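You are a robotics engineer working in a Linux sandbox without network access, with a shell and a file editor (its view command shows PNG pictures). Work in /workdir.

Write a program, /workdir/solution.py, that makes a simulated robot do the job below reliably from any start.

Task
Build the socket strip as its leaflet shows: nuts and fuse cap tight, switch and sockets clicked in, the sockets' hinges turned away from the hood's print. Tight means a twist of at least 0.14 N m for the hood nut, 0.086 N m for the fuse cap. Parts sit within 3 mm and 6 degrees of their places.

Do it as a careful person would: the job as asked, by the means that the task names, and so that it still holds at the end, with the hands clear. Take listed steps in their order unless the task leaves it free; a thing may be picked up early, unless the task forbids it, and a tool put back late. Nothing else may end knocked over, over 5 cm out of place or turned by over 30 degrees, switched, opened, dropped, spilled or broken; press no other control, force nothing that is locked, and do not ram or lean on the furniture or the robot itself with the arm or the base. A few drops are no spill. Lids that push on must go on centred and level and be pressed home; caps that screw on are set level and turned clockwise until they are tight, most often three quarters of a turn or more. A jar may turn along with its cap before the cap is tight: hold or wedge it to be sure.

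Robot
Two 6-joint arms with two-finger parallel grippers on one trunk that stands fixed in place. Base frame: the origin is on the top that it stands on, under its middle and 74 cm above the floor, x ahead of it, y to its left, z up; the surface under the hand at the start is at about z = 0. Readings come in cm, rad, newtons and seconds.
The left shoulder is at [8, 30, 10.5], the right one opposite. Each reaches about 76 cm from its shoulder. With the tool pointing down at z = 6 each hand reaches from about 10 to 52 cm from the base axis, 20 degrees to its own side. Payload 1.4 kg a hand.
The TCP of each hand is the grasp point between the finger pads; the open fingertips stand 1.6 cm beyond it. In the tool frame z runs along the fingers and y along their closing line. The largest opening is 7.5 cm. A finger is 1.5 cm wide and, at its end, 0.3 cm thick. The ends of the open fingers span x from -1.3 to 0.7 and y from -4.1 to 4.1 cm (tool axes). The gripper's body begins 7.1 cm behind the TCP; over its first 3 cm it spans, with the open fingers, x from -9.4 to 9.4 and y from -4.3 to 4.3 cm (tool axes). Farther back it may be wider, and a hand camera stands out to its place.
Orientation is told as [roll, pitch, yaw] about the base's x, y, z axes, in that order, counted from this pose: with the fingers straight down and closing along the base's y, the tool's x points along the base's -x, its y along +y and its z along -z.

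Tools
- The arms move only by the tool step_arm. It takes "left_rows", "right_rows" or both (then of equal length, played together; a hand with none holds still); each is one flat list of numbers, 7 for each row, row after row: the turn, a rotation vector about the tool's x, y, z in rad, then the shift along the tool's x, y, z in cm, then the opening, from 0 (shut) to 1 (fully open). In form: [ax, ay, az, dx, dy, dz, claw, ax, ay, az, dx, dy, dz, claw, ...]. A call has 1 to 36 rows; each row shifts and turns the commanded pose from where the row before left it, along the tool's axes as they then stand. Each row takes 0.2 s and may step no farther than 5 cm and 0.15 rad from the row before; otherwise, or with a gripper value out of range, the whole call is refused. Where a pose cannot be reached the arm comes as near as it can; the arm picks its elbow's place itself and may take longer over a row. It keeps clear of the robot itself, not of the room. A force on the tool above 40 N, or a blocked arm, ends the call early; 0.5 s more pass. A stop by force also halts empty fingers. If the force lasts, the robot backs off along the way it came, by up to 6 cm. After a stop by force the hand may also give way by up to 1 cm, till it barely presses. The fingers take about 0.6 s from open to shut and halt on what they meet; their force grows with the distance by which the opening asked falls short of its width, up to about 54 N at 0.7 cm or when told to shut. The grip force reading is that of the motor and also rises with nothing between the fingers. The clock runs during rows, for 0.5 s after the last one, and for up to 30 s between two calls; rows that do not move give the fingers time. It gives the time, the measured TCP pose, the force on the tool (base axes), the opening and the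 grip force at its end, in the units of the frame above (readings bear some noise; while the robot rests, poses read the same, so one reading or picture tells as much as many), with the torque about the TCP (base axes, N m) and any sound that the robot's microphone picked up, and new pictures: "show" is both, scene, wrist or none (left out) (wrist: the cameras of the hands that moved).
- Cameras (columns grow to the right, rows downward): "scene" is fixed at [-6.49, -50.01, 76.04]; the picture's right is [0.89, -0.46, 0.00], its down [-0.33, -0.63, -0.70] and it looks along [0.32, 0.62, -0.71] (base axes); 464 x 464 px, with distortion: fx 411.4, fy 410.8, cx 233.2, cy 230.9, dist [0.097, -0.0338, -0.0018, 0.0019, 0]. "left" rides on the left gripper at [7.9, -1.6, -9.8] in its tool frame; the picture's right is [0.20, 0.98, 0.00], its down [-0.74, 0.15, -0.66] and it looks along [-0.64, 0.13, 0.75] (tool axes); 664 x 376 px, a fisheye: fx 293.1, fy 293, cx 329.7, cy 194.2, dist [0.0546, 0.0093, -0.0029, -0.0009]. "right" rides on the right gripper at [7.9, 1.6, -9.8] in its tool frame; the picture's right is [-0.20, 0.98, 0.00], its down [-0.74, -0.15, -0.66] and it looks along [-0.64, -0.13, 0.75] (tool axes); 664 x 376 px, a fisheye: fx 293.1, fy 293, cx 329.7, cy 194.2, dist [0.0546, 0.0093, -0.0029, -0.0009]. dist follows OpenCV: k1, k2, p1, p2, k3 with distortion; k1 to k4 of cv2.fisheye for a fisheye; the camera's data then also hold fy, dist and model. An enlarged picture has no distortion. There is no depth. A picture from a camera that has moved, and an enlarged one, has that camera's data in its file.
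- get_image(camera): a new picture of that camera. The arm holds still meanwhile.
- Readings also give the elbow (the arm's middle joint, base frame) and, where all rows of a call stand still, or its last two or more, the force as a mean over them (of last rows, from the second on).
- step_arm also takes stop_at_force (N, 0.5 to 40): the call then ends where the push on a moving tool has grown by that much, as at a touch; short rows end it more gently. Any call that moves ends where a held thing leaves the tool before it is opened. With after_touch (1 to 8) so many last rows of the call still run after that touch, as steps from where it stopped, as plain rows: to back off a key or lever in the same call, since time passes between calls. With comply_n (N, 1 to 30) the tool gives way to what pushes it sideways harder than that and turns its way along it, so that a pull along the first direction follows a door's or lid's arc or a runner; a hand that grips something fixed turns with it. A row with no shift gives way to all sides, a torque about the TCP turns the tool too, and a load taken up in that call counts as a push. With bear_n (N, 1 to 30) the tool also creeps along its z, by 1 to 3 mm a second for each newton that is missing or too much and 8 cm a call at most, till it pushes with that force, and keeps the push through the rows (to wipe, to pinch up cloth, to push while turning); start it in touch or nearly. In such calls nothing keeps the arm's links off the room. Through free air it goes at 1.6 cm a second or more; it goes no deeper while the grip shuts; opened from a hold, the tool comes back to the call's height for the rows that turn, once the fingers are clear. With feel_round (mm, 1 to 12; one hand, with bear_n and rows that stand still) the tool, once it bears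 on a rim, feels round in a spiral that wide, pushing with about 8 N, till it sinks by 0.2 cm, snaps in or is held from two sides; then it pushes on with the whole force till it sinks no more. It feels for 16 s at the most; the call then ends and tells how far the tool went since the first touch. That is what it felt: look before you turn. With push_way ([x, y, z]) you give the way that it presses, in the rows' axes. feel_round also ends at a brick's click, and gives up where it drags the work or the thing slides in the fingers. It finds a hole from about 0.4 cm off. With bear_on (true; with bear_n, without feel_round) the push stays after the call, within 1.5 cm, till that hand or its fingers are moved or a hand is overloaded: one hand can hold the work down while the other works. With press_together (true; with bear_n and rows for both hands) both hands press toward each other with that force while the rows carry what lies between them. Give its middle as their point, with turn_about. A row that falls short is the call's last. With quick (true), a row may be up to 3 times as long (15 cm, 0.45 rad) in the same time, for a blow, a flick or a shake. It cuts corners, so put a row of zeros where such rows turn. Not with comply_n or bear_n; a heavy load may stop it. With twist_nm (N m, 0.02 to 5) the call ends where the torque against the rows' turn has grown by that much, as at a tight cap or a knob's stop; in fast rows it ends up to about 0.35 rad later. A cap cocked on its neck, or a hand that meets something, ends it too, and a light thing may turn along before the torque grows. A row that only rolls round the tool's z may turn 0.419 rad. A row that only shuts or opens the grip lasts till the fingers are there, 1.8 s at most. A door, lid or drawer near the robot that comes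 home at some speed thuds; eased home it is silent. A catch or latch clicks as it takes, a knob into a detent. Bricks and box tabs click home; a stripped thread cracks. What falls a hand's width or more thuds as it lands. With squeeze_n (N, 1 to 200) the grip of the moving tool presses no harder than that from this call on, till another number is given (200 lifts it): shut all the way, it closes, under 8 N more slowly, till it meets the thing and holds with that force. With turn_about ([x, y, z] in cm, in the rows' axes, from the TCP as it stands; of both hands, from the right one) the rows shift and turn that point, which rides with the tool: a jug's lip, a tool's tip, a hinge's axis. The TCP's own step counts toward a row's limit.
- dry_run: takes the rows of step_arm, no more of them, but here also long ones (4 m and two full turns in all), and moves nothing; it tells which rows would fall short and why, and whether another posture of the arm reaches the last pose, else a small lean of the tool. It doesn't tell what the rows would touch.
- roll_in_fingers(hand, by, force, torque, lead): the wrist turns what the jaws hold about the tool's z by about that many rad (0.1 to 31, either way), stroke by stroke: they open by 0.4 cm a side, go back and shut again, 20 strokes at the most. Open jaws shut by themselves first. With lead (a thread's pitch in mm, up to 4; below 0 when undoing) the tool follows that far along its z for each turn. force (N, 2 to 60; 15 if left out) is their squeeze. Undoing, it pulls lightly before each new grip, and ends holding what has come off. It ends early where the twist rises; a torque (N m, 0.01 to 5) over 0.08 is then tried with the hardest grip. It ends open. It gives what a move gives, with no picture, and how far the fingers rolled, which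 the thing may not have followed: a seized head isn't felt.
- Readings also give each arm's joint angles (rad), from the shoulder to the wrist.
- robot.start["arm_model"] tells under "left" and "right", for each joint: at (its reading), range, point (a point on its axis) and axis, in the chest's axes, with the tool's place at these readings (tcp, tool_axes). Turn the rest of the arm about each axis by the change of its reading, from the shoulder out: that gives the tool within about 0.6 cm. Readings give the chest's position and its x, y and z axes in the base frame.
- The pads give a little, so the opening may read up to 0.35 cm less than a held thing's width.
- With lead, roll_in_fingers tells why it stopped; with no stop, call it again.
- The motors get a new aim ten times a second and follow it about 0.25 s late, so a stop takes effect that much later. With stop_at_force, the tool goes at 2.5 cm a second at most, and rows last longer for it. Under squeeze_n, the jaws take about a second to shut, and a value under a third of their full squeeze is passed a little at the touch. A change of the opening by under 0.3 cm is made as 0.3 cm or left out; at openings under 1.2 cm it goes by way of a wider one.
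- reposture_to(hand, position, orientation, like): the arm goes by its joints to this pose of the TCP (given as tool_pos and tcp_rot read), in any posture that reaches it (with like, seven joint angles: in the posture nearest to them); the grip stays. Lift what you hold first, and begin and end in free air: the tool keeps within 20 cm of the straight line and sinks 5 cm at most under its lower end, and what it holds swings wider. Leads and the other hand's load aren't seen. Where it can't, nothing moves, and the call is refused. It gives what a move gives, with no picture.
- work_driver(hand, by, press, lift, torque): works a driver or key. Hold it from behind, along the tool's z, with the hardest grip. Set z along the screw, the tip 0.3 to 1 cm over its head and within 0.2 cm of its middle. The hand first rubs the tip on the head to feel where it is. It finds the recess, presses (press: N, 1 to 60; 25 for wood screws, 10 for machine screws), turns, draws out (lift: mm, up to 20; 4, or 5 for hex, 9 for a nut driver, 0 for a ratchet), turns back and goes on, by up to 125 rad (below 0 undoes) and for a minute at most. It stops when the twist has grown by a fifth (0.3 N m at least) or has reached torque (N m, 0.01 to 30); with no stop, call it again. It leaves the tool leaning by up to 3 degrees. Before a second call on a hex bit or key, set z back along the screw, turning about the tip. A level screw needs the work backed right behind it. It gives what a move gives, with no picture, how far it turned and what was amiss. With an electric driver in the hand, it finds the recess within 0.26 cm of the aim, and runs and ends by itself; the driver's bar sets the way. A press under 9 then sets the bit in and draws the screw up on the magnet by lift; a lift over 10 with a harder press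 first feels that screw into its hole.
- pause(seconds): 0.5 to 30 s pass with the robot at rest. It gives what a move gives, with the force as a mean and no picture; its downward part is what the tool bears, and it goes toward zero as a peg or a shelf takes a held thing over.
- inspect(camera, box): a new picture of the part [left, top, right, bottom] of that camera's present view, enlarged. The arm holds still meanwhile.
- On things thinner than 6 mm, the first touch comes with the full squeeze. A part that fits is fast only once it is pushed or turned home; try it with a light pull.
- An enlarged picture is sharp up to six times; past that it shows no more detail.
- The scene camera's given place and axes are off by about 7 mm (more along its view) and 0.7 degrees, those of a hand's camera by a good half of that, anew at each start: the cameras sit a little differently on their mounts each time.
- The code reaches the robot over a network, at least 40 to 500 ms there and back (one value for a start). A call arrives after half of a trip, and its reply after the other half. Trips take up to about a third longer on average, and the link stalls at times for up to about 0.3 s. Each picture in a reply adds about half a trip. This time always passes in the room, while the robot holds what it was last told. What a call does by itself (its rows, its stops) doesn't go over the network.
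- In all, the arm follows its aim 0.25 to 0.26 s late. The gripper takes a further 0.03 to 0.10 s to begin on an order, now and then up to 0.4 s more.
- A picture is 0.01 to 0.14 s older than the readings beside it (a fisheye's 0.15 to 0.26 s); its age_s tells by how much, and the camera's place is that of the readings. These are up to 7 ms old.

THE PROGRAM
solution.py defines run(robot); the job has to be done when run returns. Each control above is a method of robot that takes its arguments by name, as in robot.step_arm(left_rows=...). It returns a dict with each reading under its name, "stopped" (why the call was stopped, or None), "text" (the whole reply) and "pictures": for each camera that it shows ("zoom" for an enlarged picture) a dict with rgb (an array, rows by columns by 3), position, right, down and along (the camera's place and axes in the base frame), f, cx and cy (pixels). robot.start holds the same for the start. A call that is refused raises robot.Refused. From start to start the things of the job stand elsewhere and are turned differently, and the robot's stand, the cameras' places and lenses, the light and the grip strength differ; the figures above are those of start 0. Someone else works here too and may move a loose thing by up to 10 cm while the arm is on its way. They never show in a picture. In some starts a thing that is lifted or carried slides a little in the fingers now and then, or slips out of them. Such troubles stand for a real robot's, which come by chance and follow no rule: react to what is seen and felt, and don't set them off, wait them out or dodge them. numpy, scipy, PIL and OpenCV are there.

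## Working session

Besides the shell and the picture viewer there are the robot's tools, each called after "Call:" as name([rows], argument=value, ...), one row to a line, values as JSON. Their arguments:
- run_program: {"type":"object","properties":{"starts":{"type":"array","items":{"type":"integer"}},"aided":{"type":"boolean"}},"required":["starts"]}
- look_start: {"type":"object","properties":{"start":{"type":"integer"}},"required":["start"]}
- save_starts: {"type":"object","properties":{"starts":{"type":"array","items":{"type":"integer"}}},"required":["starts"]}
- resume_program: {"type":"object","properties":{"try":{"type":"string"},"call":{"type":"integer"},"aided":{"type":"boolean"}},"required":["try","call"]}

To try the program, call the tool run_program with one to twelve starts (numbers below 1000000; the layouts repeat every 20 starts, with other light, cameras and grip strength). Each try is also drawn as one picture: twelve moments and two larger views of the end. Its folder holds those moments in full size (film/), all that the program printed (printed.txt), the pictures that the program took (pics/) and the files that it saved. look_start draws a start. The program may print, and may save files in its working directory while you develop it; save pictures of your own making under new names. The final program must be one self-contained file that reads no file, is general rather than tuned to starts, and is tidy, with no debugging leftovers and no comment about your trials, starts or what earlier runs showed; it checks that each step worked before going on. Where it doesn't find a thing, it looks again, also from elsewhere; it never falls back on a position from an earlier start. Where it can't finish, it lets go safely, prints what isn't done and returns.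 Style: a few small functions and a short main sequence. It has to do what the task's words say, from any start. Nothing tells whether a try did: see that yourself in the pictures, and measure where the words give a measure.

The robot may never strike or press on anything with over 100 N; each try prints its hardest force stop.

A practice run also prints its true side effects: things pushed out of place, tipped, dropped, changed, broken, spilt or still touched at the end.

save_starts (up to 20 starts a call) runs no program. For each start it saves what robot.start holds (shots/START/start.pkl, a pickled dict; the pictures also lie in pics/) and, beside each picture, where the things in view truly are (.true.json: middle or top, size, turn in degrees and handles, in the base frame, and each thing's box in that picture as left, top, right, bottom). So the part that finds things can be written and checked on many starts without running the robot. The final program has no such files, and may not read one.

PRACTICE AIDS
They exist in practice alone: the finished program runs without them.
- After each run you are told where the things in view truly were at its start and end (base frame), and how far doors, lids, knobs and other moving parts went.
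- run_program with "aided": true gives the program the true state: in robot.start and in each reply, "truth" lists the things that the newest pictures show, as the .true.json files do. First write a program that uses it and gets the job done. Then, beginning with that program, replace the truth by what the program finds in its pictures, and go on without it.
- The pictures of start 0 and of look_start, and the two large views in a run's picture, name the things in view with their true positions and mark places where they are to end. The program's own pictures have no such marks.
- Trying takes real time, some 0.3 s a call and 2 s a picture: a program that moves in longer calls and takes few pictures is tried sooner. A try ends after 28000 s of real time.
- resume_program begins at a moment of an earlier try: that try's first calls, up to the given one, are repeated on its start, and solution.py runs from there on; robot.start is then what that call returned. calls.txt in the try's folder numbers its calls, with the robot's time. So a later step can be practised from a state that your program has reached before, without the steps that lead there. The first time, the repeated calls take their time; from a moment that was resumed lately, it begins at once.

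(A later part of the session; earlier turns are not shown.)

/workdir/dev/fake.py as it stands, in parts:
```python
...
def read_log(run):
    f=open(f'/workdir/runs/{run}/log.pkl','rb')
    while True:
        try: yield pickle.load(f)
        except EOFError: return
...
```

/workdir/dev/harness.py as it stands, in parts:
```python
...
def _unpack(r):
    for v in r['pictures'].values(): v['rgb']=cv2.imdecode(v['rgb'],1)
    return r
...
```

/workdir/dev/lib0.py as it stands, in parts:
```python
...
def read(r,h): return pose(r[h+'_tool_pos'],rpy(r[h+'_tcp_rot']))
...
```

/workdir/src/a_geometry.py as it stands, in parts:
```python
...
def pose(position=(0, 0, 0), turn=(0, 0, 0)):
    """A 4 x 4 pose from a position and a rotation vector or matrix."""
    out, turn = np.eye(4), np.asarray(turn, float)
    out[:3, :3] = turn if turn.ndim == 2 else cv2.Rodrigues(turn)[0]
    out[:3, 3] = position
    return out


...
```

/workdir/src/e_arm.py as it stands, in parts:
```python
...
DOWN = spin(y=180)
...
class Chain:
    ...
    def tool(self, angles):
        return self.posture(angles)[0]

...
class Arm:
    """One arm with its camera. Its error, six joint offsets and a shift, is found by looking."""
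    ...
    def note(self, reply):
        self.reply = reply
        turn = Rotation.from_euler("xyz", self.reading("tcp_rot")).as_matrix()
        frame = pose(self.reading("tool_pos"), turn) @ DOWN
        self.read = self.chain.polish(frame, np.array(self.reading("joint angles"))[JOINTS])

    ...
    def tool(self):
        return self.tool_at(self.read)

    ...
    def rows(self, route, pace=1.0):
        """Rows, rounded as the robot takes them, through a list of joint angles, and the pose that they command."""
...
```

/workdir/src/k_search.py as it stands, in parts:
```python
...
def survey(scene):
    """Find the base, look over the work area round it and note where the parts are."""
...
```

```bash
cd /workdir; cat src/b_*.py src/c_*.py src/d_*.py
```

```text
# ---------------------------------------------------------------- solid models

Solid = namedtuple("Solid", "points colour hole", defaults=[False])


def box(xs, ys, zs, colour):
    return Solid(np.array(list(itertools.product(xs, ys, zs)), float), colour)


def lathe(profile, colour, at=(0, 0), sides=28):
    """The solid that (radius, height) pairs sweep round an upright axis."""
    angles = np.arange(sides) * 2 * np.pi / sides
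    return Solid(np.array([(at[0] + r * np.cos(a), at[1] + r * np.sin(a), z)
                           for r, z in profile for a in angles]), colour)


def disc(radius, zs, colour, at=(0, 0), sides=28):
    return lathe([(radius, z) for z in zs], colour, at, sides)


def moved(frame, solid):
    return solid._replace(points=apply(frame, solid.points))


def hole(solid):
    return solid._replace(hole=True)


def both(value):
    return -value, value


class Shape:
    """Convex solids with their edges and a ray caster. A hole is cut out of the solids before it."""

    def __init__(self, solids):
        self.solids = solids
        self.points = np.vstack([solid.points for solid in solids])
        planes, owner, edges, first = [], [], [], 0
        for index, solid in enumerate(solids):
            hull = ConvexHull(solid.points)
            faces = hull.equations
            same = (faces[:, :3] @ faces[:, :3].T > 1 - 1e-7).argmax(1)
            kept, face = np.unique(same, return_inverse=True)
            for i, neighbours in enumerate(hull.neighbors):
                for corner, j in enumerate(neighbours):
                    if face[i] < face[j]:
                        ends = first + np.delete(hull.simplices[i], corner)
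                        edges.append([*ends, len(planes) + face[i], len(planes) + face[j]])
            planes += list(faces[kept])
            owner += [index] * len(kept)
            first += len(solid.points)
        self.planes, self.owner, self.edges = np.array(planes), np.array(owner), np.array(edges)
        self.starts = np.searchsorted(self.owner, np.arange(len(solids)))
        self.holes = np.array([solid.hole for solid in solids])
        self.colours = np.array([solid.colour for solid in solids], float)

    def cast(self, frame, eye, rays):
        """Depth and shaded colour that each ray from the eye meets, the shape being at frame."""
        eye, rays = apply(inv(frame), eye), (rays @ frame[:3, :3]).astype(np.float32)
        rate = rays @ self.planes[:, :3].T.astype(np.float32)
        rate[rate == 0] = 1e-9
        depth = -(self.planes @ np.r_[eye, 1]).astype(np.float32) / rate
        enter = np.maximum.reduceat(np.where(rate < 0, depth, 0), self.starts, axis=1)
        leave = np.minimum.reduceat(np.where(rate > 0, depth, 1e6), self.starts, axis=1)
        met, wall = enter.copy(), np.tile(np.arange(len(self.solids)), (len(rays), 1))
        for h in np.flatnonzero(self.holes):
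            inside = (met[:, :h] > enter[:, [h]] - 1e-3) & (met[:, :h] < leave[:, [h]])
            met[:, :h], wall[:, :h] = np.where(inside, leave[:, [h]], met[:, :h]), np.where(inside, h, wall[:, :h])
        met[(met > leave - 1e-3) | self.holes] = 1e6
        rows, nearest = np.arange(len(rays)), met.argmin(1)
        met, wall = met[rows, nearest], wall[rows, nearest]
        face = np.where(self.owner == wall[:, None], np.abs(depth - met[:, None]), 1e9).argmin(1)
        upward = np.clip(self.planes[face, :3] @ frame[2, :3], 0, 1)
        return met, self.colours[wall] * (0.62 + 0.38 * upward[:, None])

    def drawn_edges(self, eye):
        """Point numbers of the edges that are creases or outlines for an eye in the shape's frame."""
        one, other = self.planes[self.edges[:, 2]], self.planes[self.edges[:, 3]]
        sees_one, sees_other = one @ np.r_[eye, 1] > 0, other @ np.r_[eye, 1] > 0
        crease = (one[:, :3] * other[:, :3]).sum(1) < 0.8
        return self.edges[(sees_one != sees_other) | (crease & sees_one), :2]

    def distance(self, points):
        """About how far each point, in the shape's frame, is outside it."""
        heights = np.maximum.reduceat(points @ self.planes[:, :3].T + self.planes[:, 3], self.starts, axis=1)
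        return heights[:, ~self.holes].min(1)

    def wire(self):
        """Points along the edges."""
        ends = self.points[self.edges[:, :2]]
        points = [ends[:, 0] + share * (ends[:, 1] - ends[:, 0]) for share in np.linspace(0, 1, 7)]
        return np.unique(np.vstack(points).round(2), axis=0)

    def gap(self, points, most):
        """The least distance of any of the points, if it is under the most."""
        near = ((points > self.points.min(0) - most) & (points < self.points.max(0) + most)).all(1)
        return self.distance(points[near]).min(initial=most)
# ---------------------------------------------------------------- the shapes of the kit (cm)
# The strip's x runs from the gland's end to the sockets' end; the hood's print is on its -y side.

MAT, GREY, FLOOR = (122, 134, 124), (110, 114, 117), (90, 94, 97)
BLACK, WHITE, STEEL, DARK = (46, 46, 46), (208, 206, 197), (290, 290, 285), (52, 51, 48)
BROWN, GREEN, BLUE, NAVY = (112, 68, 42), (54, 126, 54), (50, 74, 155), (46, 58, 147)
BRASS, ORANGE, RED, YELLOW = (190, 145, 50), (225, 110, 52), (198, 46, 38), (218, 175, 38)
WOOD, GLASS, NICKEL, SHADE = (155, 118, 76), (235, 222, 205), (190, 186, 180), (10, 10, 10)

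STUDS, TUBE, SWITCH_X, SOCKET_XS = (-13.0, 14.0), -9.4, -6.2, (-1.4, 4.2, 9.8)
LANES = {"brown": (-2, BROWN), "green": (0, GREEN), "blue": (2, BLUE)}


def base_shape():
    solids = [box((-16.1, 16.05), both(3.25), (0.05, 0.3), FLOOR), box((15.85, 16.15), both(3.35), (0, 0.9), GREY),
              disc(0.7, (0.3, 5.03), BLACK, (TUBE, 0)), disc(0.36, (5.02, 5.032), SHADE, (TUBE, 0), 20)]
    for side in (-1, 1):
        solids += [box(xs, np.multiply(side, ys), zs, GREY) for xs, ys, zs in [
            (both(16.15), (3.05, 3.35), (0, 0.9)), ((-16.15, -15.85), (1.4, 3.35), (0, 0.9)),
            ((-15.38, -14.62), (1.35, 1.55), (0.3, 2.1)), ((-15.38, -15.19), (1, 1.55), (0.3, 2.1)),
            ((-14.81, -14.62), (1, 1.55), (0.3, 2.1)), ((-7.32, -5.08), (1.95, 2.12), (0.3, 0.8))]]
        solids.append(box((SWITCH_X + 0.95 * side, SWITCH_X + 1.12 * side), both(2.12), (0.3, 0.8), GREY))
    for x in STUDS:
        solids += [disc(0.6, (0.3, 3.78), GREY, (x, 0), 20),
                   lathe([(0.25, 3.78), (0.25, 5.65), (0.12, 5.8)], STEEL, (x, 0), 14)]
    for y, colour in LANES.values():
        solids.append(box((-1, 9.4), (y - 0.3, y + 0.3), (0.29, 0.303), colour))
        for end, wall, mouth in ((-3.81, -3.64, -2.4), (12.21, 12.04, 10.8)):
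            solids.append(box((end, wall), (y - 0.52, y + 0.52), (0.3, 0.88), GREY))
            solids += [box((end, mouth), (y + 0.35 * side, y + 0.52 * side), (0.3, 0.88), GREY) for side in (-1, 1)]
    return Shape(solids)


def hood_shape():
    plate = (3.6, 3.8)
    holes = [disc(0.315, plate, NICKEL, (x, 0), 16) for x in STUDS]
    holes += [disc(1.84, plate, NICKEL, (x, 0), 40) for x in SOCKET_XS]
    holes += [disc(0.75, plate, NICKEL, (TUBE, 0), 24), box((-15.8, -15.5), both(0.99), (0, 2.2), NICKEL),
              box((SWITCH_X - 1.04, SWITCH_X + 1.04), both(1.435), plate, NICKEL)]
    return Shape([box(both(15.5), both(2.7), (0.1, 3.602), (60, 62, 58)),
                  box(both(15.8), both(3), (0, 3.8), WHITE), *map(hole, holes)])


def bar_shape(colour):
    clips = [box((x - 0.38, x + 0.38), both(0.18), (1.1, 1.38), BRASS) for x in (-5.6, 0, 5.6)]
    return Shape([box(both(7.8), both(0.295), (0, 1.1), colour), box(both(7.4), both(0.05), (1.1, 1.25), BRASS), *clips])


def block_shape():
    screws = [lathe([(0.257, 1.47), (0.18, 1.49)], WHITE, (x, y), 12) for x in both(0.4) for y in (-1.21, 0, 1.21)]
    return Shape([box(both(0.893), both(1.895), (0, 1.47), ORANGE), *screws])


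def gland_shape():
    turned = [disc(0.89, (0.13, 0.85), BLACK), moved(spin(z=30), disc(1.385, (0.85, 1.75), BLACK, sides=6)),
              lathe([(1.134, 1.75), (1.02, 2.37), (0.63, 2.75)], BLACK)]
    return Shape([box(both(0.13), both(1.29), (0, 2.4), BLACK),
                  *(moved(shift(z=1.2) @ spin(y=-90), solid) for solid in turned)])


def nut_shape():
    head = lathe([(0.98, 0.23), (1.085, 0.34), (1.085, 1.14), (1.025, 1.2)], BLACK)
    return Shape([head, disc(0.5, (0, 0.23), BLACK, sides=12), disc(0.275, (1.19, 1.202), SHADE, sides=16)])


def cap_shape():
    return Shape([disc(0.97, (0, 1.6), YELLOW)])


def fuse_shape():
    return Shape([disc(0.29, (0.65, 2.55), GLASS, sides=16),
                  disc(0.3, (2.55, 3.2), NICKEL, sides=16), disc(0.3, (0, 0.65), NICKEL, sides=16)])


def holder_shape():
    return Shape([box(both(1.78), both(1.78), (0, 1.38), WOOD)])


def switch_shape():
    rocker = [Solid(np.array([(x, y, z) for x in both(0.895) for y, z in ((0, 2), (end, 2), (0, 2.42), (end, top))]), RED)
              for end, top in ((-1.2, 2.43), (1.2, 2.66))]
    return Shape([box(both(0.975), both(1.39), (0, 1.78), BLACK), box(both(1.25), both(1.65), (1.78, 2), BLACK), *rocker])


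def socket_shape():
    """The lid's hinge is on the +y side."""
    corners = [disc(0.49, (2.33, 2.65), NAVY, (x, y), 12).points for x in both(2.01) for y in both(2.01)]
    return Shape([Solid(np.vstack(corners), NAVY), disc(1.79, (1, 2.33), BLACK),
                  lathe([(2.175, 2.65), (2.175, 3.6), (1.85, 3.73)], NAVY, sides=36),
                  box(both(0.79), (2.03, 2.63), (3.27, 3.63), NAVY), box(both(0.81), (-2.68, -1.9), (3.28, 3.43), NAVY),
                  *(box((0.89 * side, 1.11 * side), (2, 2.62), (2.65, 3.57), NAVY) for side in (-1, 1)),
                  *(hole(disc(0.2, (2.33, 2.65), NAVY, (x, y), 10)) for x in both(1.9) for y in both(1.9))])


def board(x, ys, z):
    """A leaflet that leans back by 30 degrees from its lower edge."""
    return Solid(np.array([(x + dx, y, z + dz) for y in ys for dx, dz in ((0, 0), (17.3, 0), (17.3, 30))]), WHITE)


def workplace_shapes():
    """The leaflet on its foot, the middle of whose front is the origin, and what stands to the left and right."""
    solids = [box((0, 20), both(21.6), (0, 2.8), WOOD), board(0.5, both(21), 2.8),
              board(-11.3, (36.8, 80), 0), box((-38.5, -24.5), (36, 49.5), (0, 4), YELLOW),
              box((-35, -7), (-60, -35), (0, 2.5), GREY), box((0, 20), (-80, -44), (0, 9), WOOD)]
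    return [Shape([solid]) for solid in solids]


def mount_shapes():
    """The robot's pole and the plates under its arms."""
    return [Shape([disc(4.9, (0, 8), DARK, sides=12), disc(2.5, (8, 50), DARK, sides=8)]),
            *(Shape([box((2.4, 9.4), (y - 10, y + 10), (0, 0.4), DARK)]) for y in both(30))]


FINGERTIP = 1.6
FINGER = [(FINGERTIP, 0.5, -0.45, 0, 0.33), (-0.825, 0.44, -2.68, 0.055, 0.76), (-5, 0.65, -6.65, 0.39, 2.24)]


@functools.lru_cache(None)
def finger_shape(width):
    """Both fingers in the tool's frame; FINGER lists cuts as z, front x, back x, inner y and outer y."""
    return Shape([Solid(np.array([(x, side * (width / 2 + y), z) for z, front, back, inner, outer in cuts
                                  for x, y in ((front, inner), (front, outer), (back, inner), (back, inner + 0.25))]), DARK)
                  for side in (-1, 1) for cuts in (FINGER[:2], FINGER[1:])])


@functools.lru_cache(None)
def hand_shape(width):
    """The fingers with the gripper's body and camera."""
    fingers = finger_shape(width).solids
    roots = [solid.points[solid.points[:, 2] < -4] for solid in fingers]
    neck = Solid(np.vstack([*roots, box((-9.4, 1), both(4.3), [-7.1], DARK).points]), DARK)
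    return Shape([*fingers, neck, box((-9.4, 10.5), both(4.3), (-12, -7.1), DARK)])
# ---------------------------------------------------------------- fitting shapes to pictures

Body = namedtuple("Body", "shape frame blind", defaults=[False])
Outline = namedtuple("Outline", "points normals contrast")
Fit = namedtuple("Fit", "frame quality count info")
FAIR, GOOD, SURE = 0.25, 0.35, 0.45  # shares of a shape's edges, lengthwise and across, that a picture bears out
VIVID = np.float32(2.5 * np.eye(3) - 0.5)  # hue counts for more than brightness, which shadows change


def vivid(colours):
    """Colours on a scale on which edges keep most of their size in shadow."""
    return 185 * np.log(np.float32(colours) + 60) @ VIVID


class Picture:
    """An enlarged picture with its pinhole camera."""

    def __init__(self, data, frame):
        self.frame, self.rgb = frame, data["rgb"]
        self.f, self.centre = data["f"], np.array([data["cx"], data["cy"]])
        self.size = np.array(self.rgb.shape[1::-1])
        self.levels = {}

    @property
    def eye(self):
        return self.frame[:3, 3]

    def pixels(self, points):
        seen = apply(inv(self.frame), points)
        return self.centre + self.f * seen[..., :2] / np.maximum(seen[..., 2:], 0.5)

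    def rays(self, pixels):
        flat = (pixels - self.centre) / self.f
        return np.c_[flat, np.ones(len(flat))] @ self.frame[:3, :3].T

    def bounds(self, body):
        pixels = self.pixels(apply(body.frame, body.shape.points))
        return np.clip(pixels.min(0) - 20, 0, self.size), np.clip(pixels.max(0) + 20, 0, self.size)

    def holds(self, pixels, margin=4):
        return ((pixels > margin) & (pixels < self.size - 1 - margin)).all(-1)

    def gradients(self, step=1):
        """Colour steps across and down the picture shrunk by step, in grey levels of a sharp edge."""
        if step not in self.levels:
            gain = np.float32(130 / np.clip(np.median(self.rgb), 70, 190))
            smooth = cv2.GaussianBlur(vivid(gain * self.rgb), (0, 0), 0.9 * step)[::step, ::step]
            self.levels[step] = [cv2.Sobel(smooth, -1, *way, scale=0.42) for way in ((1, 0), (0, 1))]
        return self.levels[step]

    def steps(self, edges, pixels):
        """The colour step of the expected kind across each outline point, for each of a row of pixels."""
        across, down = (cv2.remap(g, np.float32(pixels), None, cv2.INTER_LINEAR) for g in self.gradients())
        steps = across * edges.normals[:, None, :1] + down * edges.normals[:, None, 1:]
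        return np.einsum("nsc,nc->ns", steps, edges.contrast / norm(edges.contrast, axis=1, keepdims=True))


def outline(picture, body, others, spacing=5.0, limit=900):
    """Points on a body's visible edges, with the colour step that is expected across each."""
    shape, frame = body.shape, body.frame
    ends = shape.drawn_edges(apply(inv(frame), picture.eye))
    tips = picture.pixels(apply(frame, shape.points[ends]))
    length = np.minimum(norm(tips[:, 1] - tips[:, 0], axis=1), 2500)
    total = np.r_[0, np.cumsum(length)]
    marks = np.arange(spacing / 2, total[-1], spacing)
    edge = np.searchsorted(total, marks) - 1
    ends, along = ends[edge], (marks - total[edge]) / length[edge]
    run = shape.points[ends[:, 1]] - shape.points[ends[:, 0]]
    points = shape.points[ends[:, 0]] + along[:, None] * run
    pixels = picture.pixels(apply(frame, points))
    depth = apply(inv(picture.frame) @ frame, points)[:, 2]
    keep = np.flatnonzero(picture.holds(pixels) & (depth > 2))
    if len(keep) > 2 * limit:
        keep = keep[np.linspace(0, len(keep) - 1, 2 * limit).astype(int)]
    run, points, pixels, depth = (a[keep] for a in (run, points, pixels, depth))
    normals = (picture.pixels(apply(frame, points + 1e-3 * run)) - pixels)[:, ::-1] * [1, -1]
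    normals /= norm(normals, axis=1, keepdims=True) + 1e-12
    rays = picture.rays(np.vstack([pixels, pixels - 1.5 * normals, pixels + 1.5 * normals]))
    nearest, colour = np.full(len(rays), 1e5), np.tile(np.array(MAT, float), (len(rays), 1))
    for each in [body, *others]:
        met, shade = each.shape.cast(each.frame, picture.eye, rays)
        colour[met < nearest] = np.nan if each.blind else shade[met < nearest]
        nearest = np.minimum(nearest, met)
    _, before, after = vivid(colour).reshape(3, -1, 3)
    contrast = np.nan_to_num(after - before)
    seen = (nearest[:len(points)] > depth - 0.04) & (norm(contrast, axis=1) > 24)
    return Outline(*(a[seen] for a in (points, normals, contrast)))


def importance(edges):
    return np.minimum(norm(edges.contrast, axis=1) / 150, 1)


def agreement(step, expected):
    """How well a measured colour step bears out an edge of the expected size, from 0 to 1."""
    return np.tanh(np.maximum(step, 0) / (10 + 0.25 * expected)) ** 2


def edge_offsets(picture, frame, edges, reach):
    """Offsets and strengths of the matching colour steps across each outline point."""
    offsets = np.arange(-reach - 1, reach + 2, dtype=float)
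    pixels = picture.pixels(apply(frame, edges.points))
    profile = picture.steps(edges, pixels[:, None] + offsets[:, None] * edges.normals[:, None])
    low, mid, high = profile[:, :-2], profile[:, 1:-1], profile[:, 2:]
    peak = (mid > low) & (mid >= high)
    fine = np.where(peak, 0.5 * (low - high) / np.minimum(low - 2 * mid + high, -1e-6), 0)
    return offsets[1:-1] + fine, peak * agreement(mid, norm(edges.contrast, axis=1, keepdims=True))


def edge_rates(picture, frame, edges):
    """Pixels that each outline point moves across its edge for a twist of the body in its own frame."""
    relative = inv(picture.frame) @ frame
    seen = apply(relative, edges.points)
    inward = -(edges.normals * seen[:, :2]).sum(1) / seen[:, 2]
    pull = (np.c_[edges.normals, inward] * picture.f / seen[:, 2:]) @ relative[:3, :3]
    return np.c_[pull, np.cross(edges.points, pull)]


def bearings(edges, rates):
    """How much each outline point tells of the body's place along its x and along its y."""
    return importance(edges) * (rates[:, :2].T / norm(rates[:, :3], axis=1)) ** 2


def nearest_edges(offsets, strength, moved_by, width):
    """For each outline point, the way to the edge that most likely is its own, and the trust in it."""
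    gaps = offsets - moved_by[:, None]
    weight = strength * np.exp(-0.5 * (gaps / width) ** 2)
    total = weight.sum(1)
    return (weight * gaps).sum(1) / (total + 1e-9), total / (total + 0.25)


def best(fits):
    return max(fits, key=lambda fit: fit.quality)


def leeway(shifts, turns):
    """The covariance of a pose that may be off by so many cm and degrees along and about its axes."""
    return np.diag(np.r_[np.ones(3) * shifts, np.ones(3) * np.radians(turns)] ** 2)


def refine(picture, body, others, prior, spread, reaches=(12, 6, 3)):
    """Fit a body to the picture's edges; spread is the covariance of its pose about the prior."""
    frame, stiffness = body.frame, inv(spread)
    for reach in reaches:
        edges = outline(picture, body._replace(frame=frame), others)
        if len(edges.points) < 8:
            return Fit(frame, 0.0, 0, stiffness)
        offsets, strength = edge_offsets(picture, frame, edges, reach)
        rates, step = edge_rates(picture, frame, edges), np.zeros(6)
        drift = twist(inv(prior) @ frame)
        for width in np.geomspace(0.6 * reach, max(0.2 * reach, 0.8), 6):
            gaps, trust = nearest_edges(offsets, strength, rates @ step, width)
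            weight = trust * importance(edges) / (8 * (0.3 + 0.2 * width) ** 2)
            info = rates.T @ (weight[:, None] * rates) + stiffness
            step += np.linalg.solve(info, rates.T @ (weight * gaps) - stiffness @ (drift + step))
        frame = frame @ pose(step[:3], step[3:])
    slack = np.clip(0.03 * picture.f / norm(frame[:3, 3] - picture.eye), 1.6, 3)
    near = np.exp(-0.5 * ((offsets - (rates @ step)[:, None]) / slack) ** 2)
    weights = bearings(edges, rates)
    return Fit(frame, min(weights @ (strength * near).max(1) / (weights.sum(1) + 0.5)), len(near), info)


def scan(picture, body, others, reach):
    """The frame that the best shift along its length, by up to reach cm, gives a body."""
    edges, offsets = outline(picture, body, others), np.linspace(-reach, reach, int(80 * reach) + 1)
    if len(edges.points) < 8:
        return body.frame
    steps = picture.steps(edges, picture.pixels(apply(body.frame, edges.points[:, None] + np.outer(offsets, [1, 0, 0]))))
    weights = bearings(edges, edge_rates(picture, body.frame, edges))[0]
    return body.frame @ shift(offsets[np.argmax(weights @ agreement(steps, norm(edges.contrast, axis=1, keepdims=True)))])


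def slide(picture, body, others, reach, step=3):
    """The frame that the best shift across the picture, by up to reach cm, gives a body."""
    edges = outline(picture, body, others, spacing=2.0 * step, limit=200)
    if len(edges.points) < 8:
        return body.frame
    points = apply(body.frame, edges.points)
    depth = np.median(apply(inv(picture.frame), points)[:, 2])
    span = int(reach * picture.f / depth / step) + 1
    field = np.pad(np.dstack(picture.gradients(step)), ((span, span + 1), (span, span + 1), (0, 0)))
    size = norm(edges.contrast, axis=1)
    weight = importance(edges)
    probes = (edges.normals[:, :, None] * (edges.contrast / size[:, None])[:, None]).reshape(-1, 6)
    score = np.zeros((2 * span + 1,) * 2, np.float32)
    corners = np.round(picture.pixels(points) / step).astype(int)
    for (u, v), probe, expected, w in zip(corners, probes.astype(np.float32), size, weight):
        score += w * agreement(field[v:v + 2 * span + 1, u:u + 2 * span + 1] @ probe, np.float32(expected))
    v, u = np.unravel_index(score.argmax(), score.shape)
    way = picture.frame[:3, :2] @ (np.array([u, v]) - span) * step * depth / picture.f
    return shift(*way) @ body.frame
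```

```bash
cd /workdir; cat src/g_*.py src/h_*.py; cat dev/brief.py dev/tr.py dev/fake.py dev/refit.py dev/show.py dev/sub.py dev/build.py
```

```text
# ---------------------------------------------------------------- spotting parts by colour, as seen from above

GRID = 3  # points per cm
# The colour by which each part is spotted, and the height at which it shows.
SIGNS = {"base": (FLOOR, 0.4), "hood": (WHITE, 3.6), "strip": (WHITE, 3.9), "socket": (NAVY, 3.1),
         "switch": (RED, 2.4), "block": (ORANGE, 1.3), "cap": (YELLOW, 1.3), "holder": (WOOD, 1.2),
         "gland": (BLACK, 1.5), "nut": (BLACK, 1), **{f"{name} bar": (colour, 0.6) for name, (_, colour) in LANES.items()}}


def tones(colours):
    """Two hues, which shadows leave alone, and the brightness of colours."""
    return np.log(np.asarray(colours, np.float32) + 8) @ np.float32([[1, 0, 1 / 3], [-1, -1, 1 / 3], [0, 1, 1 / 3]])


def level_grid(low, high, z):
    return np.stack(np.meshgrid(*[np.arange(a, b, 1 / GRID) for a, b in zip(low, high)], z), -1)[:, :, 0]


def visibility(picture, points):
    """How well a picture shows each point of a grid: best from right above, not at all behind the hand."""
    way = points - picture.eye
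    free = cv2.remap(picture.free, picture.pixels(points).astype(np.float32), None, cv2.INTER_NEAREST)
    return free * (way @ picture.frame[:3, 2] > 1) * (way[..., 2] / norm(way, axis=2)) ** 4


def clarity(picture, part, frame):
    """How well a picture would show the part at the frame; above 0.1 only with both its ends in view."""
    return (visibility(picture, part.ends(frame)[None]).min()
            + 0.1 * visibility(picture, apply(frame, part.shape.points)[None]).mean())


def likeness(pictures, points, colour):
    """How much each point of a grid has the colour, from 0 to 1."""
    key, total, weights = tones(colour), 0, 1e-4
    tolerance = np.r_[[0.025 + 0.46 * norm((key - tones(MAT))[:2])] * 2, 0.8]
    for picture in pictures:
        seen = cv2.remap(picture.tones, picture.pixels(points).astype(np.float32), None, cv2.INTER_LINEAR)
        weight = visibility(picture, points) ** 2
        total, weights = total + weight * np.exp(-np.square((seen - key) / tolerance).sum(2)), weights + weight
    return np.float32(total / weights)


def within(part, frame, points, margin):
    """Which points lie over or under a part that is at the frame."""
    local = apply(inv(frame), points)[..., :2]
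    return ((local > part.low[:2] - margin) & (local < part.high[:2] + margin)).all(-1)


def stencil(patch, yaw):
    """A filter that counts for the footprint of a patch of points at the yaw, and against the ring round it."""
    half = int((norm(patch[:, :2], axis=1).max() + 2) * GRID)
    inside = np.zeros((2 * half + 1,) * 2, np.uint8)
    corners = apply(spin(z=yaw), patch)[:, :2] * GRID + half
    cv2.fillConvexPoly(inside, cv2.convexHull(np.int32(corners * 16)), 1, shift=4)
    away = cv2.distanceTransform(1 - inside, cv2.DIST_L2, 3) / GRID
    ring = (away > 0.7) & (away < 1.8)
    return np.float32(inside / inside.sum() - ring / ring.sum())


def likely_places(pictures, part, middle, reach, others):
    """The few places within reach of the middle that look most like the part: a score and frames to try for each."""
    colour, height = SIGNS[part.name]
    patch = np.vstack([solid.points for solid in part.shape.solids if solid.colour == colour])
    centre = (patch.min(0) + patch.max(0)) / 2 * [1, 1, 0]
    points = level_grid(middle - reach - part.radius, middle + reach + part.radius, height)
    field = likeness(pictures, points, colour)
    for other in others:
        field[within(other, other.frame, points, 0.1)] = 0
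    yaws, step = (np.arange(0, 180, 3), 180) if part.is_long else ([0, 45, 90, 135], 30)
    scores = np.array([cv2.filter2D(field, -1, stencil(patch - centre, yaw), borderType=cv2.BORDER_CONSTANT) for yaw in yaws])
    best = scores.max(0) * (np.abs(points[..., :2] - middle) < reach).all(2)
    places, least = [], max(0.4 * best.max(), 0.08)
    while len(places) < 8 and best.max() > least:
        at = np.unravel_index(best.argmax(), best.shape)
        place = shift(*points[at][:2]) @ spin(z=yaws[scores[:, at[0], at[1]].argmax()])
        places.append((best[at], [place @ spin(z=turn) @ shift(*-centre) for turn in range(0, part.symmetry or 1, step)]))
        best[within(part, place @ shift(*-centre), points, 1)] = 0
    return places
# ---------------------------------------------------------------- what is known of the workplace


class Scene:
    """The arms and the parts. Parts that are seated become one shape with the strip."""

    def __init__(self, robot):
        self.robot = robot
        self.arms = [Arm(robot, hand) for hand in ("left", "right")]
        self.arms[0].partner, self.arms[1].partner = self.arms[::-1]
        self.strip, self.holder = Part("base", base_shape(), 360), Part("holder", holder_shape(), 90)
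        self.kit = kit()
        self.fuse = next(part for part in self.kit if part.kind == "fuse")
        self.parts = [self.strip, self.holder, *self.kit]
        self.calibration = Calibration(self.arms, self.parts)
        self.seated, self.spots = [], []
        self.set_workplace(None)

    def set_workplace(self, frame):
        """Note where the leaflet stands, and with it all else that is fixed."""
        self.workplace, self.fixtures = frame, []
        for shapes, place in ((mount_shapes(), shift()), (workplace_shapes(), frame)):
            for shape in shapes if place is not None else []:
                self.fixtures.append(Part("fixture", shape, 360))
                self.fixtures[-1].frame = place

    def make_room(self, part):
        """The leaflet's foot cannot be where a part has been seen to stand."""
        x, y, _ = apply(inv(self.workplace) @ part.frame, part.shape.points).T
        self.set_workplace(self.workplace @ shift(np.clip(x[abs(y) < 21].max(initial=-1) + 0.1, 0, 1)))

    def lying(self, but=None):
        """The parts that are known to be on the table."""
        held = [arm.load for arm in self.arms]
        return [part for part in self.parts if part.frame is not None and part is not but and part not in held]

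    def obstacles(self, but):
        return self.lying(but) + self.fixtures

    def seat(self, part):
        self.seated.append(part)
        part.frame = None
        solids = [moved(each.seat, solid) for each in self.seated for solid in each.shape.solids]
        self.strip.shape = Shape(solids + base_shape().solids)
        if part.kind == "hood":
            self.strip.name = "strip"

    def around(self, picture, body):
        """The bodies that may hide a body in the picture, or show behind it."""
        arm = picture.arm
        bodies = [part.body for part in self.lying()]
        if arm.load:
            bodies.append(Body(arm.load.shape, picture.tool @ arm.grip))
        low, high = picture.bounds(body)
        near = [picture.fingers]
        for other in bodies:
            first, last = picture.bounds(other)
            if other.shape is not body.shape and (first < high).all() and (last > low).all():
                near.append(other)
        return near

    def match(self, picture, body, spread):
        """Fit a body whose pose has this covariance: roughly first if it may be far off."""
        others, prior, size = self.around(picture, body), body.frame, np.ptp(body.shape.points, axis=0).max()
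        reach = min(2.5 * np.sqrt(np.diag(spread)[:3].max()), size / 2 + 0.3, 4)
        if reach > 0.6:
            body = body._replace(frame=slide(picture, body, others, reach))
        swing = size * np.sqrt(spread[5, 5]) * picture.f / norm(prior[:3, 3] - picture.eye)
        fit = refine(picture, body, others, prior, spread, (40, 28, 20, 12, 6, 3)[0 if size < 10 and swing > 25 else 2:])
        if size > 10:
            frame = scan(picture, body._replace(frame=fit.frame), others, 6)
            way = shift((inv(fit.frame) @ frame)[0, 3])
            if abs(way[0, 3]) > 0.1:
                fit = best([fit, refine(picture, body._replace(frame=frame), others, prior @ way, spread)])
        return fit

    def measure(self, picture, part, least=GOOD):
        """Fit a part where it is thought to be; a good fit corrects its place and the arm's error."""
        fit = self.match(picture, part.body, self.calibration.expect(picture, part)[1])
        seen = inv(picture.tool) @ fit.frame
        if fit.quality > least:
            if not part.is_near(fit.frame, 0.9, 8):
                self.calibration.forget(part, 3, 10)
            self.calibration.learn(picture, part, fit)
        return fit._replace(frame=picture.tool @ seen)

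    def spot(self, pictures, part, middle, reach, closely=False):
        """The best fit of a part that stands within reach of the middle; closely, in a new picture of each likely place."""
        found, others = [(0, Fit(None, 0, 0, None))], self.obstacles(but=part)
        for score, frames in likely_places(pictures, part, middle[:2], reach, others)[:3 if closely else 8]:
            if score + SURE < max(merit for merit, _ in found) - 0.2:
                break
            if part is self.strip and self.seated:
                frames = [frame for frame in frames if abs(heading(inv(part.frame) @ frame)) <= 90]
            picture = max(pictures, key=lambda picture: clarity(picture, part, frames[0]))
            if closely:
                picture = picture.arm.picture(apply(frames[0], part.centre), part.radius + 2.5)
            doubt = np.degrees(self.calibration.doubt(picture.arm))
            spread = leeway([0.5, 0.5, 0.12 + 0.3 * doubt], [1 + doubt, 1 + doubt, 3 if part.is_long else 10])
            fit = best(self.match(picture, Body(part.shape, frame), spread) for frame in frames)
            if fit.count > 12 and not any(within(other, other.frame, apply(fit.frame, part.centre), 0) for other in others):
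                found.append((score + fit.quality, fit))
        return max(found, key=lambda pair: pair[0])[1]

    def place(self, part, frame, pictures):
        """Take a part to stand at about the frame, and measure it in the pictures that show it."""
        part.frame = flat(frame)
        self.calibration.forget(part, 3, 10)
        for picture in sorted(pictures, key=lambda picture: -clarity(picture, part, part.frame))[:8]:
            if (visibility(picture, apply(part.frame, part.shape.points)[None]) > 0.1).mean() > 0.75:
                self.measure(picture, part)
                for each in pictures:
                    each.update()
        if part is self.holder:
            self.fuse.frame = part.frame @ shift(z=0.4)
# python3 dev/brief.py run [from] [to]: res.txt with pecks and strokes folded
import sys,re
run=sys.argv[1]; a=int(sys.argv[2]) if sys.argv[2:] else 0; b=int(sys.argv[3]) if sys.argv[3:] else 1e9; out=[]
for l in open(f'/workdir/runs/{run}/res.txt'):
    m=re.match(r'\[(\d+) (\d+)s\] +(.*)',l); n,t,s=int(m[1]),m[2],m[3].strip()
    if not a<=n<=b or 'torque grew' in s: continue
    s=re.sub(r'base \[.*?\]',lambda m:m[0] if max(abs(float(x)) for x in m[0][6:-1].split())>.25 else '',s)
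    if s.startswith('peck'): w=s.split(); s=f'{w[1]}{w[2]}:{int(w[3])}'; tag='peck'
    elif s.startswith('stroke'): s='S'+s.split('at ')[1] if 'STOP' in s else '.'; tag='stroke'
    else: tag=None
    if tag and out and out[-1][0]==tag: out[-1][1]+=' '+s
    elif s.startswith('===='): out.append([None,f'== {n} {t}s {s[16:]}'])
    else: out.append([tag,f'{n} '+(tag+' ' if tag else '')+s[:130]])
print('\n'.join(o[1] for o in out))
# python3 dev/tr.py run kind first last: truth of a part in the true strip's frame, call by call
exec(open('/workdir/dev/survey.py').read())
def true_rel(run,kind,a,b):
    log=read_log(run); next(log); base=None; seen={}
    for n,nm,k,r in log:
        if n>b: break
        if isinstance(r,str) or not r.get('truth'): continue
        T=r['truth']
        for t in T:
            if t['name']=='strip base': base=t
        if n<a or base is None: continue
        B=shift(*base['centre'][:2])@spin(z=base['yaw'])
        yield n,nm,base,[(apply(inv(B),t['centre']),wrap(t['yaw']-base['yaw']),t) for t in T if KIND.get(t['name'])==kind]
if __name__=='__main__':
    run,kind,a,b=sys.argv[1:5]
    for n,nm,base,ps in true_rel(run,kind,int(a),int(b)):
        if nm!='dry_run': print(n,nm[:4],base['centre'],base['yaw'],'|',*[f'{p.round(2)} {y:.0f}'+(' '+str(t['size']) if sys.argv[5:] else '') for p,y,t in ps if abs(p[1])<8])
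# replays a recorded run: Fake(run,first) answers each call after `first` with the recorded reply
class Done(Exception): pass
def read_log(run):
    f=open(f'/workdir/runs/{run}/log.pkl','rb')
    while True:
        try: yield pickle.load(f)
        except EOFError: return
class Fake:
    class Refused(Exception): pass
    def __init__(s,run,first=0,last=10**9):
        s.log=read_log(run); s.start=_unpack(next(s.log)); s.first=first; s.last=last
    def __getattr__(s,name):
        def call(**k):
            for n,nm,kk,r in s.log:
                if n>s.last: break
                if n>s.first:
                    assert nm==name,(n,nm,name)
                    if isinstance(r,str): raise s.Refused(r)
                    return _unpack(r)
            raise Done
        return call
def replay(run,first,last):
    """scene after replaying from a checkpoint (or the start) up to call last; also the frames of the stack"""
    d='/tmp/rp/'+run; os.makedirs(d,exist_ok=True); os.chdir(d); open('res.txt','w'); open('fits.pkl','w')
    try:
        if first: scene=resume(Fake(run,first,last),run,first,True); go_on(scene)
        else: scene=Scene(Tap(Fake(run,0,last),0,True)); survey(scene); go_on(scene)
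    except Done as e:
        tb=e.__traceback__; stack={}
        while tb: stack[tb.tb_frame.f_code.co_name]=tb.tb_frame.f_locals; tb=tb.tb_next
        return scene,stack
    return scene,{}
# offline: the fits of a run with their pictures and the scene as it stood
exec(open('/workdir/dev/survey.py').read())
def unpickle(f):
    f=open(f,'rb')
    while True:
        try: yield pickle.load(f)
        except EOFError: return
def records(run,want=lambda r:True):
    """yields record, scene, picture, body"""
    log=read_log(run); start=_unpack(next(log))
    class R: pass
    R.start=start
    if 'arm_model' not in start: R.start=pickle.load(open('/workdir/shots/0/start.pkl','rb'))
    scene=Scene(R); arms={a.hand:a for a in scene.arms}; P=scene.parts; n=-1
    for r in unpickle(f'/workdir/runs/{run}/fits.pkl'):
        if not want(r): continue
        while n<r['n']:
            n,nm,k,reply=next(log)
            if not isinstance(reply,str) and 'left_tool_pos' in reply:
                for a in scene.arms: a.note(reply)
        if 'zoom' in reply['pictures'] and reply['pictures']['zoom']['rgb'].ndim<3: _unpack(reply)
        for p,s in zip(P,r['seats']): p.seat=s
        for i in r['seated']:
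            if P[i] not in scene.seated: scene.seat(P[i])
        for p,f in zip(P,r['frames']): p.frame=f
        A=arms[r['hand']]
        for a in scene.arms: a.load=None
        A.load=P[r['load']] if r['load'] else None; A.grip=r['grip']; A.tool_at=lambda q,t=r['tool']:t; A.mount=inv(r['tool'])@r['eye']; A.reply=dict(A.reply,**{A.hand+'_gripper_width':r['width']})
        pic=HandPicture(A,reply['pictures']['zoom']); pic.n=n
        same=[p for p in P if p.name==r['name'] and p not in scene.seated]
        part=A.load if A.load in same else min(same,key=lambda p:99 if p.frame is None else norm((p.frame-r['prior'])[:3,3]))
        r['part']=part
        yield r,scene,pic,Body(part.shape,r['prior'])
# python3 dev/show.py run cols scale gamma n n n ... : pictures of a run's log
exec(open('/workdir/dev/survey.py').read())
run,cols,scale,gamma,*ns=sys.argv[1:]; ns=[int(n) for n in ns]; log=read_log(run); next(log); ims={}
for n,nm,k,r in log:
    if n in ns: ims[n]=(255*(_unpack(r)['pictures']['zoom']['rgb']/255.)**float(gamma)).astype('uint8'); cv2.putText(ims[n],str(n),(4,20),0,.7,(255,255,0),2)
    if n>=max(ns): break
mont([ims[n] for n in ns],int(cols),scale=float(scale))
def sub(f,*pairs):
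    f='/workdir/'+f; s=open(f).read()
    for a,b in zip(pairs[::2],pairs[1::2]):
        assert s.count(a)==1,(f,s.count(a),a); s=s.replace(a,b)
    open(f,'w').write(s)
def cut(f,start,end,new):
    """replace from the text start up to (not including) the text end (None: to the end)"""
    f='/workdir/'+f; s=open(f).read(); assert s.count(start)==1,(f,s.count(start),start); i=s.index(start); j=len(s) if end is None else s.index(end,i+1)
    open(f,'w').write(s[:i]+new+s[j:])
# python3 dev/build.py [clean|log]: writes solution.py
import glob,sys,ast,builtins,symtable
parts=[open(f).read().strip('\n') for f in sorted(glob.glob('/workdir/src/[a-z]_*.py'))]
text='\n\n\n'.join(parts)+'\n'
top=symtable.symtable(text,'s','exec'); known={s.get_name() for s in top.get_symbols() if s.is_assigned() or s.is_imported() or s.is_namespace()}|set(dir(builtins)); used=set()
def walk(t):
    for s in t.get_symbols():
        if s.is_referenced() and (s.is_global() or t is top):
            used.add(s.get_name())
            if s.get_name() not in known: print('UNDEFINED',s.get_name(),'in',t.get_name())
    for c in t.get_children(): walk(c)
walk(top); print('unused:',sorted(known-used-set(dir(builtins))),'lines',text.count('\n'),'longest',max(map(len,text.split('\n'))))
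mode=sys.argv[1] if sys.argv[1:] else ''
if mode=='clean': open('/workdir/solution.py','w').write(text)
if mode=='log':
    prod=open('/workdir/dev/prod.py').read(); draw=prod[prod.index('np.set_print'):prod.index('def truth')]
    open('/workdir/solution.py','w').write(text+'\n\n'+draw+open('/workdir/dev/harness.py').read())
```

```bash
cd /workdir; export OMP_NUM_THREADS=1; cat dev/survey.py | head -30; ls dev; cat > dev/aimoff.py <<'EOF'
# python3 dev/aimoff.py run: reading minus integrated command after dithered free-air calls
exec(open('/workdir/dev/survey.py').read())
run=sys.argv[1]; log=read_log(run); start=_unpack(next(log))
class R: pass
R.start=start
arms={h:Arm(R,h) for h in('left','right')}; cmd={h:a.chain.tool(a.read) for h,a in arms.items()}; out=[]
for n,nm,k,r in log:
    if isinstance(r,str) or nm in('inspect','dry_run'): continue
    for a in arms.values(): a.note(r)
    if nm=='reposture_to':
        h=k['hand']; cmd[h]=pose(k['position'],Rotation.from_euler('xyz',k['orientation']).as_matrix())@DOWN; out.append(f'\n[{n} RESET {h[0]}]')
    if nm=='step_arm':
        h='left' if 'left_rows' in k else 'right'; rows=np.reshape(k[h+'_rows'],(-1,7))
        for row in rows: cmd[h]=cmd[h]@pose(row[3:6],row[:3])
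        if r['stopped']: out.append(f'[{n} STOP {h[0]}]')
        flips=(np.einsum('ij,ij->i',rows[1:,3:6],rows[:-1,3:6])<0).sum() if len(rows)>1 else 0
        if len(rows)==9 and flips>=6:
            d=(arms[h].chain.tool(arms[h].read)-cmd[h])[:3,3]; out.append(f'{n}{h[0]}(%+.0f %+.0f %+.0f)'%tuple(d*100))
print(*out)
EOF
for s in 200 205 212; do echo == $s; python3 dev/aimoff.py 038_start$s; done
```

```text
# offline: recorded surveys
exec(open('/workdir/dev/prod.py').read()); exec(open('/workdir/dev/harness.py').read()); exec(open('/workdir/dev/fake.py').read())
def load_pictures(run,last=50):
    """scene and the wide pictures of a recorded run up to a call"""
    if run.startswith('013'):
        D=pickle.load(open(f'/workdir/runs/{run}/log.pkl','rb')); start=D['start']; log=[(0,*e) for e in D['log']]
    else:
        log=read_log(run); start=_unpack(next(log)); log=((n,nm,k,_unpack(r)) for n,nm,k,r in itertools.takewhile(lambda e:e[0]<=last,log) if not isinstance(r,str))
    class R: pass
    R.start=start; scene=Scene(R); arms={a.hand:a for a in scene.arms}; pics=[]
    for n,name,k,r in log:
        if 'left_tool_pos' in r:
            for a in arms.values(): a.note(r)
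        if name=='inspect' and k['camera'] in arms: pics.append(HandPicture(arms[k['camera']],r['pictures']['zoom'])); pics[-1].n=n
    for a in scene.arms:
        z=[p for p in pics if p.arm is a]; p=max(z,key=lambda p:p.f) if run.startswith('013') else z[0]; find_fingers(p); pics.remove(p)
    for p in pics: p.update()
    return scene,pics
def topview(pics,z,x0,x1,y0,y1,s=8):
    X,Y=np.meshgrid(np.arange(x1,x0,-1/s),np.arange(y1,y0,-1/s),indexing='ij'); P=np.stack([X,Y,np.full_like(X,z)],-1)
    best=np.zeros(X.shape); out=np.zeros((*X.shape,3),np.uint8)
    for p in pics:
        w=visibility(p,P); c=cv2.remap(p.rgb,p.pixels(P).astype(np.float32),None,cv2.INTER_LINEAR); out[w>best]=c[w>best]; best=np.maximum(best,w)
    im=out; ov=im.copy()
    for x in range(int(np.ceil(x0/10))*10,int(x1),10): cv2.line(ov,(0,int((x1-x)*s)),(9999,int((x1-x)*s)),(255,0,0)); cv2.putText(im,str(x),(2,int((x1-x)*s)-2),0,.45,(255,255,0))
    for y in range(int(np.ceil(y0/10))*10,int(y1),10): cv2.line(ov,(int((y1-y)*s),0),(int((y1-y)*s),9999),(255,0,0)); cv2.putText(im,str(y),(int((y1-y)*s)+2,12),0,.45,(255,255,0))
    return cv2.addWeighted(im,.7,ov,.3,0)
__pycache__
armfit.py
brief.py
build.py
det.py
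env.py
exp.py
exp2.py
exp_cage.py
fake.py
harness.py
lib0.py
mock.py
models.py
mont.py
old
plan_all.py
prod.py
rect.py
refit.py
replay.py
show.py
sub.py
survey.py
test_survey.py
tr.py
== 200

[1 RESET l] 
[4 RESET r] 76l(-3 +2 +1) 97l(-9 -4 -6) 156l(-6 -2 -14) 173l(-12 +5 -19) 174l(-13 +8 -21) 203l(-9 +4 +4) [274 STOP l] 
[275 RESET l] [282 STOP l] 
[283 RESET l] 294r(-6 -4 -4) [309 STOP r] 
[310 RESET r] [336 STOP r] 
[337 RESET r] [375 STOP r] 
[376 RESET r] [383 STOP r] 
[384 RESET r] 393l(+5 +16 -18) 394l(+7 +20 -25) 424l(-2 +11 -19) 436l(+14 +10 -18) 437l(+22 +13 -18)
== 205

[1 RESET l] 
[4 RESET r] 71l(+5 -10 -3) 92l(-16 -7 -6) 93l(+0 -4 +14) 114l(-15 -11 -26) 115l(-1 -8 -19) 136l(-7 +9 -4) 158l(-27 -6 -35) 194l(-6 +16 -21) 195l(-8 +4 -32) [347 STOP l] 
[348 RESET l] [355 STOP l] 
[356 RESET l] 365r(-26 -6 -6) 366r(-34 -13 -12) [382 STOP r] 
[383 RESET r] [390 STOP r] 
[391 RESET r] [398 STOP r] 
[399 RESET r] [413 STOP r] 
[414 RESET r] [421 STOP r] 
[422 RESET r] [473 STOP r] 
[474 RESET r] [481 STOP r] 
[482 RESET r] 491l(-11 +14 -22) 492l(-14 +17 -25)
== 212

[1 RESET l] 
[4 RESET r] 66l(+5 -2 -14) 87l(+5 -1 -15) 108l(-3 -3 -16) 129l(+23 +90 +55) 130l(+30 +124 +65) 142l(+5 +2 -4) 155l(+3 +8 -6) 168l(-20 +12 -42) 214l(-7 -1 -19) 215l(-5 -7 -16) 228l(+11 -5 +3) 241l(-1 +1 -10) [300 STOP l] 
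[301 RESET l] [308 STOP l] 
[309 RESET l] 317l(-3 -11 +1) [401 STOP l] 
[402 RESET l] [409 STOP l] 
[410 RESET l] 458l(-2 -0 +4) 470l(+1 -4 +1) 482l(+1 -5 -17) 494l(+8 -3 +14)
```

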